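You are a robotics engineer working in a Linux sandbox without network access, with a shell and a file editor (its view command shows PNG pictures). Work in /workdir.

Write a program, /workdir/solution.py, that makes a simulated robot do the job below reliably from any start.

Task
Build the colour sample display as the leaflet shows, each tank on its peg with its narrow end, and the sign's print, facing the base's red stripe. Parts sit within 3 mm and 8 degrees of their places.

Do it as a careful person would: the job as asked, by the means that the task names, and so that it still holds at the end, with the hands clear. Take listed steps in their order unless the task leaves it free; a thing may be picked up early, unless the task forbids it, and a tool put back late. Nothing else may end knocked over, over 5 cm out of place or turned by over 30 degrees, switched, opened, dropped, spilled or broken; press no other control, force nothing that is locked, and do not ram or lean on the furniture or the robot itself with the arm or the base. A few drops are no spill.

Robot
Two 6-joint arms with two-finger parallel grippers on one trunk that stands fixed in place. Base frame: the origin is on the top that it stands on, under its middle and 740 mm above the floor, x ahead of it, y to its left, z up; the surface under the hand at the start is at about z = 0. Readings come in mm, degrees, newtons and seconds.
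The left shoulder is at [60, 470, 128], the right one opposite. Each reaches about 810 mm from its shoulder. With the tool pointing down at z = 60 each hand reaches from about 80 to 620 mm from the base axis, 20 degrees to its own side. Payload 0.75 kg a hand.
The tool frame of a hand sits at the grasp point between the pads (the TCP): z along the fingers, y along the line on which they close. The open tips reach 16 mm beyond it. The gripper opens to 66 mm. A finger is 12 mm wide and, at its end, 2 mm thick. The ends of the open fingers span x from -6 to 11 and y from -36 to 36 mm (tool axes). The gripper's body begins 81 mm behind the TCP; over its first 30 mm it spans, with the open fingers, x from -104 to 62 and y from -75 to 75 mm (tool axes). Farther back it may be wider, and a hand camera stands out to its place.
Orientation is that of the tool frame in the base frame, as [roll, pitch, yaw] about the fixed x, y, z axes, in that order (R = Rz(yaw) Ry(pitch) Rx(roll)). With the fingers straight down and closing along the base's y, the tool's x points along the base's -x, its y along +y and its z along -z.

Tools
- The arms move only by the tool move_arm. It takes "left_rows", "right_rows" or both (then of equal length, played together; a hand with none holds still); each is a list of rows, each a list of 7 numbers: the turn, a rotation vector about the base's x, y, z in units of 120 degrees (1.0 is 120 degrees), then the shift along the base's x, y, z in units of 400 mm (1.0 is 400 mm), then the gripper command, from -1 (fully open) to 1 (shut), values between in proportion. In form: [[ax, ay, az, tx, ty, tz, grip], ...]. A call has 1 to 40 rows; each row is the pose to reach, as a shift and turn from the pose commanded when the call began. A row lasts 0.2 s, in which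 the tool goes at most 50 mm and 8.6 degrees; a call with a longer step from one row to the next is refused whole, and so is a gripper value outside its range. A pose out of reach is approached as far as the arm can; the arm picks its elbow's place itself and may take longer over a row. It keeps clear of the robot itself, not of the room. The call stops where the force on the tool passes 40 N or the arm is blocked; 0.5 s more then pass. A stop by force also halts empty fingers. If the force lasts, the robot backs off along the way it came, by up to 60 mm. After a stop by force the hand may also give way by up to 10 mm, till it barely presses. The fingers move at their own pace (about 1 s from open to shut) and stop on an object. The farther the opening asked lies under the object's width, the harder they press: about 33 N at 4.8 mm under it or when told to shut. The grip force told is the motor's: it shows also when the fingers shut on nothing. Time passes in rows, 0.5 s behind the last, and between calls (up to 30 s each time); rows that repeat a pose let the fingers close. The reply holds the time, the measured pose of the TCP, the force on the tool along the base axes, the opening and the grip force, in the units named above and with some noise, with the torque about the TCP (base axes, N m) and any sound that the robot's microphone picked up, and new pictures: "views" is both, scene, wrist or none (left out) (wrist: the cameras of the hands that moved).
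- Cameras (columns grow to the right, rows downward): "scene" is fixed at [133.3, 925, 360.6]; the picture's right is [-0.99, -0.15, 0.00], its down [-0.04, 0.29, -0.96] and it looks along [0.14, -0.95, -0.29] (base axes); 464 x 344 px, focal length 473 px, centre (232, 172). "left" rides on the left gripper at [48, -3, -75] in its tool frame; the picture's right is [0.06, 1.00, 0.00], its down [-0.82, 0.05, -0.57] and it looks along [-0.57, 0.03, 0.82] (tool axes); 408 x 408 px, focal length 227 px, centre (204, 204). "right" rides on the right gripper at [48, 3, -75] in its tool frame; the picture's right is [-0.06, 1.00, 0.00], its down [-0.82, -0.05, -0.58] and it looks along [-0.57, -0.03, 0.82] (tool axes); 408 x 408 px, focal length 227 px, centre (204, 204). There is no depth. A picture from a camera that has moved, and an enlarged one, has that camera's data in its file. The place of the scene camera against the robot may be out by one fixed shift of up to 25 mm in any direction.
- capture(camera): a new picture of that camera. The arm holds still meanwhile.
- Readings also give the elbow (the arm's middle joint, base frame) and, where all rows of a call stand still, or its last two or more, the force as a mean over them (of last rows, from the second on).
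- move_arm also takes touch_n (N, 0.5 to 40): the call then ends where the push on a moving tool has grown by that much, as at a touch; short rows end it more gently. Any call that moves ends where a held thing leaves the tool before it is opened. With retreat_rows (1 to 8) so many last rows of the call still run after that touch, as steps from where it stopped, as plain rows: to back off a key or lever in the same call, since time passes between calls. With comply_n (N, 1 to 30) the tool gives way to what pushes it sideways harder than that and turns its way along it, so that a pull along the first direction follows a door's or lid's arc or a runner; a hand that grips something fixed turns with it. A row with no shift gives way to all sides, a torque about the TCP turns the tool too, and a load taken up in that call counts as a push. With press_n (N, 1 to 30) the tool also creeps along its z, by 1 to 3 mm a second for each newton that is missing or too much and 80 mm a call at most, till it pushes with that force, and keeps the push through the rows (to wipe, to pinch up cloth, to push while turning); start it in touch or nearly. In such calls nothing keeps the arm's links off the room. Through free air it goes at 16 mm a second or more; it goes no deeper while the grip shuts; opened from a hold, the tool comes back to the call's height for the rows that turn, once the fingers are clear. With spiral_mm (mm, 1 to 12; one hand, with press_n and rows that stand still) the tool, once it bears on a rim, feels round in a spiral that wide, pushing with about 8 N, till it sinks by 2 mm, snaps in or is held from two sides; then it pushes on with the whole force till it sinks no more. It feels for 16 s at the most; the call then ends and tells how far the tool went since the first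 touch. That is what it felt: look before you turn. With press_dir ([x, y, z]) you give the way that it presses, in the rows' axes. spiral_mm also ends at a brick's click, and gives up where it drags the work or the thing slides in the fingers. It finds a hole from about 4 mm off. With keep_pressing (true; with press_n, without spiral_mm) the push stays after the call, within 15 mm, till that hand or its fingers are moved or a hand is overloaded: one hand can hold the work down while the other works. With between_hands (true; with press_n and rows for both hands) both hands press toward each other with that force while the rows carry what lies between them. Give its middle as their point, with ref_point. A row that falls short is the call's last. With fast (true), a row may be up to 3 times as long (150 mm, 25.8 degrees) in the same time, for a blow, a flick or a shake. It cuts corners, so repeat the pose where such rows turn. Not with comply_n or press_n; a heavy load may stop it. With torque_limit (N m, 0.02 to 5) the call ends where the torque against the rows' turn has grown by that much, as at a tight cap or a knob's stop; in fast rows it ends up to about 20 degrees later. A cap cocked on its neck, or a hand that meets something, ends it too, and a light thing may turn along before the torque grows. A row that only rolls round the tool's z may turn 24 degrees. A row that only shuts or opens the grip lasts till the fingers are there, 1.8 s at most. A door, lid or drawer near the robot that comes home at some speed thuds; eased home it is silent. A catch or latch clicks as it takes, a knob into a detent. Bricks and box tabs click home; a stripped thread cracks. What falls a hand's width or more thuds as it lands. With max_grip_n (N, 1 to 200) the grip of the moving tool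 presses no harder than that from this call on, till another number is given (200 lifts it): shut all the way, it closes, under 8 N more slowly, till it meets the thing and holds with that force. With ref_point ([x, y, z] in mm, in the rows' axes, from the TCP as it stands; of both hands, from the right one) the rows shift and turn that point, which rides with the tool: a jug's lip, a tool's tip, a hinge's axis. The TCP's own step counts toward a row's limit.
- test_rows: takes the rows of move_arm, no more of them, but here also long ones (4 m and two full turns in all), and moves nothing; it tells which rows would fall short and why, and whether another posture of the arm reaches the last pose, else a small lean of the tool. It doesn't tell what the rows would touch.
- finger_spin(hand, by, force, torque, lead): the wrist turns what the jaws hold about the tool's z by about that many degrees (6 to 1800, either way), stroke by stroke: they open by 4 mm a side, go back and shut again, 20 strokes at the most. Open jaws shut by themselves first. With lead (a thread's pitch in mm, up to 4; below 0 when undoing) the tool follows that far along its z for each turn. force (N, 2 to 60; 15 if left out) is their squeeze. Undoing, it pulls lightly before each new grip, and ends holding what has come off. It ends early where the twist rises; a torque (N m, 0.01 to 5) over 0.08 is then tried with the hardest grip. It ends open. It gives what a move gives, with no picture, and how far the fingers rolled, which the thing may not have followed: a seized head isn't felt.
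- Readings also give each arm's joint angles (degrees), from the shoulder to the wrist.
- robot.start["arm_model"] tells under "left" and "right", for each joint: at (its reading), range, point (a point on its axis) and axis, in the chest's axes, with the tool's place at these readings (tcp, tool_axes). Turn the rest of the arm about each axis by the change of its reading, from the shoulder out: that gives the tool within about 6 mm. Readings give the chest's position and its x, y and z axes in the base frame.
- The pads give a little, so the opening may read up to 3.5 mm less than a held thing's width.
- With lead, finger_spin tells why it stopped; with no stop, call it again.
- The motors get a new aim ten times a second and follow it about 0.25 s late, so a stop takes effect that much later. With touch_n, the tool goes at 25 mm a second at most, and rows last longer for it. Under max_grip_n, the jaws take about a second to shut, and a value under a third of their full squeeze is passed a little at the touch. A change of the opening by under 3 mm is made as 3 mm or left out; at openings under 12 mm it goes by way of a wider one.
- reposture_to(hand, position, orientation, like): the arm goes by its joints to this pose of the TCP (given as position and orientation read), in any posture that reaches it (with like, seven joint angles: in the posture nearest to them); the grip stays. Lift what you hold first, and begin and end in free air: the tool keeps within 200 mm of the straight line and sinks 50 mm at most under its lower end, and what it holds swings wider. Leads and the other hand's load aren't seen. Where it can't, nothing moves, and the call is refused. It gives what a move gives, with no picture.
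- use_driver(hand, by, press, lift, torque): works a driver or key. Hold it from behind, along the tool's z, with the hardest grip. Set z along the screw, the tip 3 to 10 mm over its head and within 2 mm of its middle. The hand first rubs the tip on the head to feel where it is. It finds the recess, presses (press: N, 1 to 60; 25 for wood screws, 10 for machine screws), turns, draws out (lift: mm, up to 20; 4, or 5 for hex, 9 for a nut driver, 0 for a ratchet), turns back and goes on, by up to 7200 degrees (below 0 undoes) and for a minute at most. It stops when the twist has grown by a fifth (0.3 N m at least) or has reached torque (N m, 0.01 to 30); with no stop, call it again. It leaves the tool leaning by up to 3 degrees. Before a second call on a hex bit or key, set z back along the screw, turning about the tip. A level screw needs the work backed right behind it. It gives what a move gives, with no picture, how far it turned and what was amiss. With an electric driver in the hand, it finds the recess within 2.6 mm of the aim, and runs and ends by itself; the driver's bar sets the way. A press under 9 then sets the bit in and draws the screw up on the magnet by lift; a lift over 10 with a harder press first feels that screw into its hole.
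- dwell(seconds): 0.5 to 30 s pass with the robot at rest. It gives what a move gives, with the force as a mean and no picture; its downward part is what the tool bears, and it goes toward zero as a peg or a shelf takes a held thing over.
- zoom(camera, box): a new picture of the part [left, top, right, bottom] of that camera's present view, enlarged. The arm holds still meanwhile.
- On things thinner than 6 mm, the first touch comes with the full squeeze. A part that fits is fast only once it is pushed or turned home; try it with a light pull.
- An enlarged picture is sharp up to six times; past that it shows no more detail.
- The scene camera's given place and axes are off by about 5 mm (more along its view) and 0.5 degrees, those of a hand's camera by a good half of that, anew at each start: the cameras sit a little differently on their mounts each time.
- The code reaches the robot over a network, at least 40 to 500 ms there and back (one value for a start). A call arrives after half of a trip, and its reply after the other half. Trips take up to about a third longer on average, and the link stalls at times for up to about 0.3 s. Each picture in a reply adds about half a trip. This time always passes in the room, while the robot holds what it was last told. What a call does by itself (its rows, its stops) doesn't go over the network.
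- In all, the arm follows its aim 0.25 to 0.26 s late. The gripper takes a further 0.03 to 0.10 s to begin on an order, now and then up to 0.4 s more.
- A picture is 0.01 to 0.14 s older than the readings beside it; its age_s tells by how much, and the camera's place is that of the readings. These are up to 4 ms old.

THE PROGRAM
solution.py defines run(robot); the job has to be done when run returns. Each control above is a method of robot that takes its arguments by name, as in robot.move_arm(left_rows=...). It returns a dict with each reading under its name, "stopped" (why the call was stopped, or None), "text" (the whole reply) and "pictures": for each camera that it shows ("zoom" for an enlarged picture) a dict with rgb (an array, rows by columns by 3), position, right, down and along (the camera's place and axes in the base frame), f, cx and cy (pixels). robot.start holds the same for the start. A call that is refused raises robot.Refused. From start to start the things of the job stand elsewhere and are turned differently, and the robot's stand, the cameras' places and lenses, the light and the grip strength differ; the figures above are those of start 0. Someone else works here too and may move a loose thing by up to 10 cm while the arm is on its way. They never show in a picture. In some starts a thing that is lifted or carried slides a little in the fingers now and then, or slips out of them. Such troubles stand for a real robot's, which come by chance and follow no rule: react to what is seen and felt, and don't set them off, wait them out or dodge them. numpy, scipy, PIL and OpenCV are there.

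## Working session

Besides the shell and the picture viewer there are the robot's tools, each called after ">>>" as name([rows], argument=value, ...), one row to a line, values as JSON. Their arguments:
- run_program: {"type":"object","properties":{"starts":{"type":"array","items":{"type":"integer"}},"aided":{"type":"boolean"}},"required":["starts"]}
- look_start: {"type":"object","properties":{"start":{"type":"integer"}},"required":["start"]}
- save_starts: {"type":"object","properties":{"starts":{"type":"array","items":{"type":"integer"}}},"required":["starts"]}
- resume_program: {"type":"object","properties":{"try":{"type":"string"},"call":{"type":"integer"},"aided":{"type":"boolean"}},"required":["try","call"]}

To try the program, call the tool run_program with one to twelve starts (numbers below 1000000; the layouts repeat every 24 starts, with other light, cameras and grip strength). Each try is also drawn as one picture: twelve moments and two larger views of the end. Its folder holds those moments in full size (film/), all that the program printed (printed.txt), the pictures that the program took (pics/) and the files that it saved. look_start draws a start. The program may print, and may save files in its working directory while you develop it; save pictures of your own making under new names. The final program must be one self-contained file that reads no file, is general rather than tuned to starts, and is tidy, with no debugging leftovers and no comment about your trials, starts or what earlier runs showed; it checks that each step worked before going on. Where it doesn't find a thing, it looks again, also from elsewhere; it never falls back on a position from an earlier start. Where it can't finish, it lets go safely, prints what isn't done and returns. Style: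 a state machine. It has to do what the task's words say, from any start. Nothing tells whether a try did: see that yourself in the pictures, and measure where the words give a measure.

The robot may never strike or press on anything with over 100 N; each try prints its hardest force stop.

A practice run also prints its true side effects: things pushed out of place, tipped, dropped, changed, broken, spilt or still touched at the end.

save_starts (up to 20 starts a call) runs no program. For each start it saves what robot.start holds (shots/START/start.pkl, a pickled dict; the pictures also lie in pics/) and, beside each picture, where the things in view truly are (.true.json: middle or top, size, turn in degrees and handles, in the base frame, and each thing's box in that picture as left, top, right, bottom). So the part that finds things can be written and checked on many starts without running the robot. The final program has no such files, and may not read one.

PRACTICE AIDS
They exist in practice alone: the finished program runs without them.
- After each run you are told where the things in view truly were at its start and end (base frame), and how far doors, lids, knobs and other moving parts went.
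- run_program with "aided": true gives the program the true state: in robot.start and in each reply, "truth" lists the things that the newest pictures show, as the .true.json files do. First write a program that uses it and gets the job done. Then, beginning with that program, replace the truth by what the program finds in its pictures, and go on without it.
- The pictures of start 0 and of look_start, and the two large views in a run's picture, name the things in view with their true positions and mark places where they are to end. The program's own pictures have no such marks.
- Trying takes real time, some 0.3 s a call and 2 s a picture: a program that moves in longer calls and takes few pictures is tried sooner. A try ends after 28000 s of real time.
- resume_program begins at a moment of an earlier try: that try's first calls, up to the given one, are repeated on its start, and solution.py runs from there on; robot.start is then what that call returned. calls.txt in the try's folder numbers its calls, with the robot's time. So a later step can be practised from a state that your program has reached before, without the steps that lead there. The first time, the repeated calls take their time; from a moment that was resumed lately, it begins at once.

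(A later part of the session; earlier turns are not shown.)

```bash
cd /workdir && wc -l src/*.py && cat src/a_geom.py src/b_shapes.py
```

```text
   115 src/a_geom.py
   211 src/b_shapes.py
   282 src/c_fit.py
   306 src/d_arm.py
   153 src/e_find.py
   193 src/f_cell.py
    57 src/g_calibrate.py
   249 src/h_scout.py
   225 src/i_plan.py
   143 src/j_gauge.py
   170 src/k_hands.py
   153 src/l_builder.py
  2257 total
"""Builds the colour sample display with two soft arms and their hand cameras.

The arms first calibrate themselves on the base. Every part is then found by its colour, measured by fitting its
outline, picked, measured again against its seat, crept into place and checked. Builder holds the state machine.
"""
import collections
import copy
import itertools

import cv2
import numpy as np
from scipy.linalg import block_diag, eigh
from scipy.optimize import least_squares
from scipy.spatial import ConvexHull
from scipy.spatial.transform import Rotation

cv2.setNumThreads(1)

# ----------------------------------------------------------------------------------------------
# Rigid motions. A pose is a 4x4 matrix, lengths are in mm, angles in degrees.
# ----------------------------------------------------------------------------------------------
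X, Y, Z = np.eye(3)
RAD = np.pi / 180


def turn_about(axis, angle):
    angle = np.asarray(angle) * RAD
    i, j = (axis + 1) % 3, (axis + 2) % 3
    R = np.zeros(angle.shape + (3, 3))
    R[..., axis, axis] = 1
    R[..., i, i] = R[..., j, j] = np.cos(angle)
    R[..., j, i] = np.sin(angle)
    R[..., i, j] = -R[..., j, i]
    return R


def rx(angle):
    return turn_about(0, angle)


def ry(angle):
    return turn_about(1, angle)


def rz(angle):
    return turn_about(2, angle)


def pose(p=(0, 0, 0), R=np.eye(3)):
    T = np.zeros(np.broadcast_shapes(np.shape(p)[:-1], R.shape[:-2]) + (4, 4))
    T[..., :3, :3], T[..., :3, 3], T[..., 3, 3] = R, p, 1
    return T


def inv(T):
    return np.linalg.inv(T)


def apply(T, points):
    shift = T[:3, 3] if T.ndim == 2 else T[:, None, :3, 3]
    return np.asarray(points, float) @ np.swapaxes(T[..., :3, :3], -1, -2) + shift


def nudge(T, x):
    """T turned by x[:3] about its own origin and shifted by x[3:], both in the outer axes."""
    return pose(T[:3, 3] + x[3:], Rotation.from_rotvec(x[:3], degrees=True).as_matrix() @ T[:3, :3])


def motion(x, origin):
    """The motion that turns by x[:3] about origin and shifts by x[3:]."""
    return nudge(pose(origin), x) @ pose(-origin)


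def difference(A, B):
    """The x for which nudge(B, x) is A."""
    turn = Rotation.from_matrix(A[..., :3, :3] @ np.swapaxes(B[..., :3, :3], -1, -2)).as_rotvec(degrees=True)
    return np.concatenate([turn, A[..., :3, 3] - B[..., :3, 3]], -1)


def shifted(T, shift):
    return pose(shift) @ T


def norm(v):
    return float(np.linalg.norm(v))


def unit(v):
    return v / (np.linalg.norm(v, axis=-1, keepdims=True) + 1e-12)


def yaw_of(T):
    return np.degrees(np.arctan2(T[1, 0] - T[0, 1], T[0, 0] + T[1, 1]))


def tilt_of(T):
    return np.degrees(np.arccos(np.clip(T[2, 2], -1, 1)))


def play(T, turn, shift, frame=None):
    """Spread of the pose T: rows of turns and shifts about the axes and origin of frame (else the outer axes)."""
    frame = pose(T[:3, 3]) if frame is None else frame
    axes = frame[:3, :3].T
    turns = axes * np.broadcast_to(turn, 3)[:, None]
    shifts = axes * np.broadcast_to(shift, 3)[:, None]
    return np.block([[turns, np.cross(turns * RAD, T[:3, 3] - frame[:3, 3])], [np.zeros((3, 3)), shifts]])


def grid(*axes):
    return np.array(list(itertools.product(*axes)), float)


def upright(yaw, lean=0.0, roll=0.0):
    """Tool axes with the fingers down and the camera looking towards yaw; lean tips the fingers that way."""
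    return rz(yaw) @ ry(-lean) @ rx(roll) @ np.diag([-1.0, 1, -1])


# ----------------------------------------------------------------------------------------------
# The shapes of the things. All parts stand square to the base when built: the stripe is at -y.
# ----------------------------------------------------------------------------------------------
def ring(corners):
    corners = np.asarray(corners, float)
    return list(zip(corners, np.roll(corners, -1, 0)))


def rectangle(x, y, z, half_x, half_y):
    return np.array([(x + i * half_x, y + j * half_y, z) for i, j in ((-1, -1), (1, -1), (1, 1), (-1, 1))], float)


def rounded(z, half_x, half_y, radius):
    """The straight pieces of a rectangle with rounded corners."""
    return ([((radius - half_x, s * half_y, z), (half_x - radius, s * half_y, z)) for s in (-1, 1)]
            + [((s * half_x, radius - half_y, z), (s * half_x, half_y - radius, z)) for s in (-1, 1)])


def prism(near, far):
    return ring(near) + ring(far) + list(zip(near, far))


def stud(x, y, z, half_y, height):
    """Edges and corners of a tab or peg with a chamfered end."""
    foot, neck = rectangle(x, y, z, 3, half_y), rectangle(x, y, z + height - 2 * np.sign(height), 3, half_y)
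    end = rectangle(x, y, z + height, 1.6, half_y - 1.4)
    return ring(end) + ring(neck) + list(zip(foot, neck)), np.vstack([foot, neck, end])


class Shape:
    """Straight edges to look for, and convex solids (given by their corners) that hide and block."""

    def __init__(self, edges, solids):
        self.edges, self.solids = np.array(edges, float).reshape(-1, 2, 3), solids
        self.corners = np.vstack(solids)
        self.box = grid(*zip(self.corners.min(0), self.corners.max(0)))
        self.middle = self.box.mean(0)
        hulls = [ConvexHull(solid) for solid in solids]
        faces = [np.unique(hull.equations.round(4), axis=0) for hull in hulls]
        self.planes = np.array([face[np.arange(max(map(len, faces))) % len(face)] for face in faces])
        skin = np.vstack([np.linspace(a, b, int(norm(b - a) / 9) + 2) for hull in hulls
                          for triangle in hull.points[hull.simplices] for a, b in ring(triangle)])
        skin = np.vstack([self.corners, skin])
        self.skin = skin[np.unique(np.floor(skin / 6), axis=0, return_index=True)[1]]
        runs = self.edges[:, 1] - self.edges[:, 0]
        pieces = np.clip(np.linalg.norm(runs, axis=1) * 3, 6, 500).astype(int)
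        self.owner = np.repeat(np.arange(len(runs)), pieces)
        self.first = np.cumsum(pieces) - pieces
        share = (np.arange(pieces.sum()) - self.first[self.owner] + 0.5) / pieces[self.owner]
        self.points = self.edges[self.owner, 0] + share[:, None] * runs[self.owner]
        self.steps = (runs / pieces[:, None])[self.owner]

    def edge_points(self, view, T, spacing):
        """Points along the edges, about spacing pixels apart and off the corners, with their tangents."""
        lengths = np.linalg.norm(view.project(apply(T, self.points + self.steps / 2))
                                 - view.project(apply(T, self.points - self.steps / 2)), axis=1)
        lengths = np.clip(lengths, 1e-6, 50)
        run = np.cumsum(lengths)
        run -= (run - lengths)[self.first][self.owner]
        total = np.add.reduceat(lengths, self.first)[self.owner]
        centred = (run - total / 2) / spacing
        keep = np.floor(centred) > np.floor(centred - lengths / spacing)
        keep &= abs(run - lengths / 2 - total / 2) < total / 2 - 2.5
        return self.points[keep], unit(self.steps[keep])

    def distances(self, points):
        """No more than the distance of each point from the shape; negative inside."""
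        heights = points @ self.planes[:, :, :3].reshape(-1, 3).T + self.planes[:, :, 3].ravel()
        return heights.reshape((len(points),) + self.planes.shape[:2]).max(2).min(1)


class Tank(Shape):
    """A smooth egg with a flat bottom: its edges are its silhouette and the rim of the filler cap."""

    def __init__(self):
        angle = (np.arange(64) + 0.5) * np.pi / 32
        c, s = np.cos(angle), np.sin(angle)
        wide = c > 0
        x = 14.75 * np.sign(s) * abs(s) ** np.where(wide, 0.8, 0.93)
        y = np.where(wide, 17.5, -34.5) * abs(c) ** np.where(wide, 0.8, 1.25)
        rings = [np.c_[0.96 * x, 0.977 * (8.5 + y), 0 * x]]
        for rise in (0, 0.25, 0.45, 0.65, 0.85, 1.05, 1.25, 1.42):
            k = np.cos(rise)
            rings.append(np.c_[x * k ** 0.64, 11.3 - 2.8 * k + y * k ** np.where(wide, 0.74, 0.63),
                               np.full(64, 6.65 + 19.6 * np.sin(rise))])
        self.surface = np.vstack(rings)
        self.cap = np.c_[4.15 * c, 9.8 + 4.15 * s, np.full(64, 27)][::2]
        super().__init__([], [np.array(rings)[[0, 2, 5, 7]][:, [0, 7, 16, 25, 31, 38, 47, 56]].reshape(-1, 3)])

    def edge_points(self, view, T, spacing):
        points, tangents = [], []
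        facing = unit(view.eye - T[:3, 3]) @ T[:3, 2] > 0.4
        for cloud in [self.surface] + [self.cap] * bool(facing):
            uv = np.clip(view.project(apply(T, cloud)), -2000, 2000)
            a = cv2.convexHull(uv.astype(np.float32), returnPoints=False)[:, 0]
            b = np.roll(a, -1)
            lengths = np.linalg.norm(uv[b] - uv[a], axis=1) + 1e-9
            ends = np.cumsum(lengths)
            marks = np.arange(0, ends[-1], spacing)
            i = np.searchsorted(ends, marks)
            points.append(cloud[b[i]] + ((ends[i] - marks) / lengths[i])[:, None] * (cloud[a[i]] - cloud[b[i]]))
            tangents.append(unit(cloud[b[i]] - cloud[a[i]]))
        return np.vstack(points), np.vstack(tangents)


class Group(Shape):
    """Several bodies, given as (shape, pose), taken as one."""

    def __init__(self, members):
        self.members = members
        super().__init__([], [apply(T, solid) for shape, T in members for solid in shape.solids])

    def edge_points(self, view, T, spacing):
        pieces = [(P, *shape.edge_points(view, T @ P, spacing)) for shape, P in self.members]
        return (np.vstack([apply(P, points) for P, points, _ in pieces]),
                np.vstack([tangents @ P[:3, :3].T for P, _, tangents in pieces]))


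def base_shape(open_slots):
    edges = rounded(0, 140, 88, 6) + rounded(-20, 140, 88, 6) + ring(rectangle(0, -78.6, 0.5, 128.7, 5.7))
    for x in open_slots:
        edges += ring(rectangle(x, 8, 0, 3.6, 40.6))
    return Shape(edges, [grid((-140, 140), (-88, 88), (-20, 0))])


def panel_shape():
    profile = np.array([(0, 39, 0), (0, 73, 0), (0, 73, 104), (0, 64, 104), (0, 63.1, 102.5), (0, 63.1, 76),
                        (0, 58.9, 76), (0, 58.9, 102.5), (0, 58, 104), (0, 49, 104), (0, 49, 68), (0, -13, 68),
                        (0, -13, 30), (0, -73, 30), (0, -73, 0), (0, -41, 0)])
    edges = [(a + x * X, b + x * X) for a, b in zip(profile, profile[1:]) for x in (-3, 3)]
    edges += [(corner - 3 * X, corner + 3 * X) for corner in profile]
    solids = [grid((-3, 3), ys, (0, top)) for ys, top in
              (((-73, 73), 30), ((-13, 73), 68), ((49, 73), 76), ((49, 58.9), 104), ((63.1, 73), 104))]
    for tab in ((-45, 30, 9, 8), (19, 68, 9, 8), (-1, 0, 40, -13)):
        more, solid = stud(0, *tab)
        edges, solids = edges + more, solids + [solid]
    return Shape(edges, solids)


def shelf_shape():
    edges, solids = rounded(0, 127, 28, 3) + rounded(-6, 127, 28, 3), [grid((-127, 127), (-28, 28), (-6, 0))]
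    for x in (-114, 114):
        edges += ring(rectangle(x, 0, 0, 3.6, 9.6))
    for x in PEGS:
        more, solid = stud(x, 0, 0, 8, 8.4)
        edges, solids = edges + more + ring(solid[:4]), solids + [solid]
    return Shape(edges, solids)


def sign_shape():
    bar = [(-105, -1.7, 29.6), (105, -1.7, 29.6), (105, -1.7, 34), (-105, -1.7, 34)]
    return Shape(prism(rectangle(0, 0, 0, 125, 1.5), rectangle(0, 0, 72, 125, 1.5)) + ring(bar),
                 [grid((-125, 125), (-1.5, 1.5), (0, 72))])


def leaflet_shape():
    sheet = np.array([(-210, 0, 3), (210, 0, 3), (210, 183, 264), (-210, 183, 264)])
    return Shape(ring(sheet), [np.vstack([sheet, sheet + (0, 3, -2), rectangle(0, 190, 0, 210, 3)])])


def solid_shape(*solids):
    return Shape([], list(solids))


# The leaflet's rows of tanks, from left to right for someone who faces the stripe.
UPPER_ROW, LOWER_ROW = ('blue', 'purple', 'black', 'white'), ('red', 'orange', 'yellow', 'green')
PEGS, SLOTS = (-81, -27, 27, 81), (-114, 114)
BASE, PANEL, SHELF, SIGN, TANK = base_shape(SLOTS), panel_shape(), shelf_shape(), sign_shape(), Tank()
LEAFLET = leaflet_shape()
RACK = Shape(ring(rectangle(0, 0, 0, 62, 137)), [grid((-62, 62), (-137, 137), (-18, 0))])
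BASE_TOP, RACK_TOP = 20.0, 18.0
IN_RACK = pose((0, 9, 0)), pose((-45, 9, 0)), pose((45, 0, -14), rz(90))

# The room: the corners of the table at their farthest, and what stands on it besides the job.
TABLE = np.array([(-60, -700), (800, 520)])
OCTAGON = np.array([(np.cos(angle), np.sin(angle), 0) for angle in (np.arange(8) + 0.5) * np.pi / 4])
FIXTURES = solid_shape(grid((-150, 55), (-55, 55), (0, 800)),
                       *(np.vstack([radius * OCTAGON + (60, y, z) for z in (0, top)])
                         for y in (-470, 470) for radius, top in ((112, 22), (66, 100))))

# The hand, in tool axes. A finger's y counts from its gripping face.
PAD, TIP = np.array([4.0, 0, 11]), 15.5
FINGER = np.array([(x, y, z) for z, xs, ys in ((TIP, (-1.5, 9.5), (0, 2)), (0, (-7.5, 12.5), (0, 8)),
                                               (-20, (-16, 17.5), (1.5, 18)), (-40, (-23, 25), (3, 26)),
                                               (-55, (-28, 30.5), (4, 28.5)), (-75, (-21, 21), (4, 28.5)))
                   for x in xs for y in ys])
HAND_BOXES = (((-20, 20), (-78, 78), (-107, -75)), ((20, 60), (-12, 12), (-92, -71)),
              ((-118, -36), (-25, 25), (-145, -95)), ((-38, 32), (-32, 32), (-235, -107)))
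FOREARM_BOX, UPPER_ARM_BOX = ((-35, 35), (-38, 38), (0, 300)), ((-30, 85), (-45, 45), (-128, 330))


def fingers_at(opening, corners=FINGER):
    return [(corners + opening / 2 * Y) * (1, side, 1) for side in (-1, 1)]


def packed(box):
    """Spheres (x, y, z, radius) that fill a box."""
    radius = 0.6 * min(high - low for low, high in box)
    axes = [np.linspace(low + 0.7 * radius, high - 0.7 * radius, int((high - low) / radius - 0.4) + 1)
            if high - low > 2 * radius else [(low + high) / 2] for low, high in box]
    return grid(*axes, [radius])


FINGER_SKIN = np.vstack([np.linspace(FINGER[k], FINGER[k + 4], 4, endpoint=False) for k in range(20)])
HAND_SPHERES = np.vstack([packed(box) for box in HAND_BOXES])
HAND_BODY = solid_shape(*(grid(*box) for box in HAND_BOXES))
ONE_FINGER = solid_shape(FINGER)
LINKS = [(solid_shape(grid(*box)), packed(box)) for box in (UPPER_ARM_BOX, FOREARM_BOX)]
ELBOW_SPHERES = LINKS[0][1][LINKS[0][1][:, 2] > 150]
```

```bash
cd /workdir && cat src/k_hands.py src/l_builder.py
```

```text
# ----------------------------------------------------------------------------------------------
# Handling: picking a part up, passing it on, and seating it. A step that doesn't work raises a Setback.
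# ----------------------------------------------------------------------------------------------
PAD_KEYS = PAD + np.outer((-12, 12), X)
SKEW_IN_FINGERS = {PANEL: (0.6, 0.5), SIGN: (0.5, 0.5), SHELF: (2.5, 0.5), TANK: (2, 3)}
SEATING_TRIES = 7


def squared(hold, grasp):
    """The grasp as flat pads allow it: the hold's own, slid and turned in their plane only."""
    slide = pose(-PAD) @ inv(hold.grasp) @ grasp @ pose(PAD)
    turn = ry(np.degrees(np.arctan2(slide[0, 2], slide[2, 2])))
    return hold.grasp @ pose(PAD + slide[:3, 3] * (1, 0, 1), turn) @ pose(-PAD)


def expect_slide(part, turn=0.0, shift=0.0):
    """Sets the held part square between the pads, and returns how it may have slid there, with some more play."""
    arm, (roll, yaw) = part.holder, SKEW_IN_FINGERS[part.shape]
    arm.grasp = squared(arm.hold, arm.grasp)
    return play(part.body[1], np.array([roll, 5, yaw]) + turn, np.array([3.5, 0.6, 3.5]) + shift, arm.tool @ pose(PAD))


class Hands:
    def __init__(self, cell, scout, planner):
        self.cell, self.scout, self.planner, self.gauge = cell, scout, planner, Gauge(cell)

    def reach(self, arm, tool):
        """Travels to a pose from which close work begins, and to which the hand goes back after it."""
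        if not self.cell.travel(arm, arm.joints_for(tool)):
            raise Setback('no free way')
        arm.way_out = tool

    def withdraw(self, arm):
        way_out, arm.way_out = arm.way_out, None
        if way_out is not None:
            arm.go(way_out, 0.5)

    def close_on(self, part, T, hold, tool, up):
        """Brings the open fingers in along -up to the tool pose and shuts them on the part at T."""
        arm = hold.arm
        arm.go(shifted(tool, 9 * up), 0.5)
        if arm.settle(tool, PAD_KEYS, up, 1.4) > 4.5:
            raise Setback('the fingers did not get round the part')
        arm.set_opening(0)
        if not arm.grips(hold.width):
            raise Setback('the fingers did not shut on the part')
        arm.part, arm.hold, arm.grasp, part.holder = part, hold, squared(hold, inv(T) @ arm.tool), arm

    def let_go(self, arm):
        arm.relax()
        part, arm.part = arm.part, None
        if part.holder is arm:
            part.T, part.holder = part.body[1], None
        arm.set_opening(opening_for(arm.hold.width))

    def check_grip(self, arm):
        if not arm.grips(arm.hold.width):
            raise Setback('the part has left the fingers')

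    def pick(self, part, hold):
        arm = hold.arm
        arm.set_opening(opening_for(hold.width))
        for _ in range(3):
            planned, up = part.T, upward(part.T)
            self.reach(arm, shifted(off_the_table(planned @ hold.grasp, hold.width), HOVER * up))
            view = self.cell.look(arm, round_about(part, 12))
            if not self.scout.recognise(part, view, [planned], lambda T: 0.6 * part.kind.spread(T)):
                raise Setback('the part is not where it was')
            if norm(difference(part.T @ hold.grasp, planned @ hold.grasp)) < 10:
                break
        tool = off_the_table(part.T @ hold.grasp, hold.width)
        arm.way_out = shifted(tool, HOVER * up)
        self.close_on(part, part.T, hold, tool, up)
        part.source = part.T
        arm.go(shifted(tool, 20 * up), 0.3)
        self.withdraw(arm)
        self.check_grip(arm)

    def hand_over(self, part, meeting, take):
        giver, taker = part.holder, take.arm
        taker.set_opening(opening_for(take.width))
        self.reach(giver, meeting @ giver.grasp)
        giver.way_out = None
        self.reach(taker, part.body[1] @ take.grasp @ pose(-HOVER * Z))
        self.check_grip(giver)
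        view, spread = self.cell.look(taker, round_about(part, 12)), expect_slide(part, 0.5, 1.5)
        fit = locate_widely([view], *part.body, spread)
        if fit.quality < 0.45:
            raise Setback('the part does not show in the other hand')
        giver.grasp, tool = inv(fit.T) @ giver.tool, fit.T @ take.grasp
        spheres = placed(tool[None], hand_spheres(opening_for(take.width)))
        if gaps(spheres, giver.bodies())[0] < 4 or taker.room(tool) < 1:
            raise Setback('the part has slid too far for this hold')
        taker.way_out = tool @ pose(-HOVER * Z)
        self.close_on(part, fit.T, take, tool, -tool[:3, 2])
        taker.way_out, giver.way_out = None, giver.tool @ pose(-HOVER * Z)
        self.let_go(giver)
        self.withdraw(giver)
        self.check_grip(taker)

    def set_down(self, part, spot):
        arm = part.holder
        self.reach(arm, shifted(spot @ arm.grasp, HOVER * Z))
        self.check_grip(arm)
        view, spread = self.cell.look(arm, round_about(part, 10)), expect_slide(part)
        fit = locate_widely([view], *part.body, spread)
        if fit.quality > 0.5:
            arm.grasp = squared(arm.hold, inv(fit.T) @ arm.tool)
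        tool = off_the_table(spot @ arm.grasp, arm.hold.width)
        arm.go(shifted(tool, 10 * Z), 0.4)
        arm.press(shifted(tool, -2 * Z), PAD_KEYS)
        self.let_go(arm)
        part.T = spot
        self.withdraw(arm)

    def seat(self, part, place):
        """Puts the part in, gauging it against the display on the way, and lets go once it is home."""
        def tool_at(height, aside=0):
            return shifted(seen.place @ arm.grasp, cell.base.T[:3, :3] @ (fitting.approach(height) + aside))

        def gauged():
            self.check_grip(arm)
            views, spread = self.gauge.look(part, arms), expect_slide(part)
            gauging = self.gauge.gauge(part, cell.base.T @ spot, views, spread)
            if gauging.fit.quality < 0.45 or gauging.fit.found < 15:
                raise Setback('the part does not show in the hand')
            arm.grasp = inv(gauging.T) @ arm.tool
            return gauging

        def post_observer():
            stages = [arm.joints_for(shifted(place @ arm.grasp, height * Z)) for height in (HOVER, 0)]
            if len(arms) == 1 and self.gauge.post_observer(arm.other, part, place, stages):
                arms.append(arm.other)

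        cell, arm, fitting = self.cell, part.holder, FITTINGS[part.shape]
        arms, spot, depth = [arm], inv(cell.base.T) @ place, fitting.depth
        self.reach(arm, shifted(place @ arm.grasp, cell.base.T[:3, :3] @ fitting.approach(HOVER)))
        if part.shape is not TANK:
            post_observer()
        seen = gauged()
        for attempt in range(SEATING_TRIES):
            if not self.planner.can_leave(arm, part, place):
                raise Setback('the part has slid too far for this hold')
            arm.way_out = tool_at(HOVER)
            arm.go(tool_at(depth + 14), 0.5)
            if attempt == 1:
                post_observer()
            seen, aside = gauged(), (attempt > 1) * cell.rng.normal(0, 0.9, 3) * fitting.weights * (1, 1, 0)
            keys = apply(inv(arm.grasp), fitting.keys)
            arm.settle(tool_at(depth + 2.5, aside), keys, Z, 0.9)
            arm.press(tool_at(0 if depth < 15 else depth - 8, aside), keys)
            seen = gauged()
            for _ in range(3):
                if seen.home() or seen.height > depth - 3.5 or seen.aside > 8:
                    break
                if seen.height < 3:
                    arm.go(shifted(arm.tool, 5 * Z), 0.3)
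                arm.press(tool_at(0), apply(inv(arm.grasp), fitting.keys))
                seen = gauged()
            if seen.home():
                break
            arm.go(shifted(arm.tool, (depth + 2 - min(seen.lowest, depth - 3)) * Z), 0.3)
        else:
            raise Setback('the part does not go in')
        self.let_go(arm)
        self.withdraw(arm)
        if not self.gauge.confirm(part, arms):
            raise Setback('the part is not home')


# ----------------------------------------------------------------------------------------------
# The job, as a state machine: each state is a method that returns the next one
# ----------------------------------------------------------------------------------------------
SURVEY_VIEWS, SIGHTINGS, MAX_SETBACKS = 6, 8, 8


class Builder:
    def __init__(self, robot):
        self.cell = Cell(robot)
        self.scout = Scout(self.cell)
        self.planner = Planner(self.cell, self.scout)
        self.hands = Hands(self.cell, self.scout, self.planner)
        self.part = self.plan = None
        self.setbacks, self.abandoned = collections.Counter(), {}

    def run(self):
        state = self.survey
        while state is not None:
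            try:
                state = state()
            except Setback as setback:
                state = self.recover(setback)

    # Getting ready
    def survey(self):
        for arm in self.cell.arms:
            self.scout.survey(arm, SURVEY_VIEWS)
        return self.calibrate

    def calibrate(self):
        cell, scout = self.cell, self.scout
        calibration = scout.first_sighting()
        if calibration is None or not all(scout.calibrate(arm, calibration, SIGHTINGS) for arm in cell.arms[::-1]):
            raise Setback('the base was not seen well enough')
        cell.base.T = calibration.base()
        for view in scout.views:
            view.follow_calibration()
        return self.take_stock

    def take_stock(self):
        cell, scout = self.cell, self.scout
        scout.measure_walls()
        cell.leaflet.T = scout.identify(cell.leaflet, scout.views)
        if not scout.find_rack(list(zip(cell.panels + [cell.sign], IN_RACK))):
            raise Setback('the rack was not found')
        for part in cell.shelves + sorted(cell.tanks, key=lambda tank: tank.colour in SHADES):
            part.T = scout.identify(part, scout.views)
        return self.choose_part

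    # One part after the other, in the leaflet's order
    def choose_part(self):
        cell = self.cell
        frame_stands = not any(part in self.abandoned for part in cell.panels + cell.shelves)
        self.plan = None
        self.part = next((part for part in cell.parts if not part.seated and part not in self.abandoned), None)
        return self.find_part if self.part is not None and frame_stands else self.finish

    def find_part(self):
        part, cell = self.part, self.cell
        if not self.scout.find(part):
            self.setbacks[part] += MAX_SETBACKS // 3
            raise Setback('it was not found')
        found, place = part.T, cell.base.T @ part.place
        if norm(found[:3, 3] - place[:3, 3]) < 5:
            if self.hands.gauge.confirm(part, [self.scout.looked_last]):
                return self.choose_part
            part.T = found
        return self.make_plan

    def find_display(self):
        cell, stood = self.cell, self.cell.base.T
        found = self.scout.find(cell.base)
        cell.move_display(pose(cell.base.T[:3, 3] * (1, 1, 0) + BASE_TOP * Z, rz(yaw_of(cell.base.T))) if found else stood)
        return self.find_part if self.part.holder is None else self.make_plan

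    def make_plan(self):
        self.plan = self.planner.plan(self.part)
        if self.plan is None:
            self.setbacks[self.part] += 1
            raise Setback('there is no way to take it to its place')
        if self.part.holder is None:
            return self.pick
        return self.hand_over if self.plan.taker else self.relay if self.plan.relay else self.seat

    def pick(self):
        self.hands.pick(self.part, self.plan.hold)
        return self.make_plan

    def hand_over(self):
        self.hands.hand_over(self.part, self.plan.goal, self.plan.taker)
        return self.make_plan

    def relay(self):
        self.hands.set_down(self.part, self.plan.goal)
        return self.find_part

    def seat(self):
        self.hands.seat(self.part, self.plan.goal)
        return self.choose_part

    # When a step fails
    def recover(self, setback):
        """Frees the hands from their close work, and picks the state in which to go on."""
        part = self.part
        self.setbacks[part] += 1
        if self.plan is not None:
            self.planner.failed.append((part, self.plan.hold))
            self.plan = None
        for arm in self.cell.arms:
            try:
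                if arm.part is not None and not arm.grips(arm.hold.width):
                    self.hands.let_go(arm)
                    if part.holder is None:
                        part.near, part.T = part.T, part.source
                elif arm.part is None and arm.grip == 1:
                    arm.set_opening(opening_for(arm.opening + 5))
                self.hands.withdraw(arm)
            except Setback:
                self.setbacks[part] += 1
        if self.setbacks[part] > MAX_SETBACKS:
            self.abandoned[part] = str(setback)
            return self.finish if part is None else self.put_aside
        if part is None:
            return self.survey if self.cell.base.T is None else self.take_stock
        if isinstance(setback, DisplayMoved):
            return self.find_display
        return self.find_part if part.holder is None else self.make_plan

    def put_aside(self):
        """Puts a part that can't be placed back where it came from, or on the table."""
        part, arm = self.part, self.part.holder
        if arm is not None and self.setbacks[part] < MAX_SETBACKS + 4:
            spots = [part.source, *self.planner.spots(part, [arm])[:60]]
            spot = next((spot for spot in spots if self.planner.can_leave(arm, part, spot)), None)
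            if spot is not None:
                self.hands.set_down(part, spot)
        return self.choose_part if part.holder is None else self.finish

    def finish(self):
        for arm in self.cell.arms:
            try:
                self.cell.travel(arm, PARKED)
            except Setback as setback:
                print(f'The {arm.name} arm was not parked: {setback}.')
        for part in self.cell.parts:
            if not part.seated:
                print(f'Not done: {part.name}, {self.abandoned.get(part, "as an earlier step is not done")}.')


def run(robot):
    Builder(robot).run()
```

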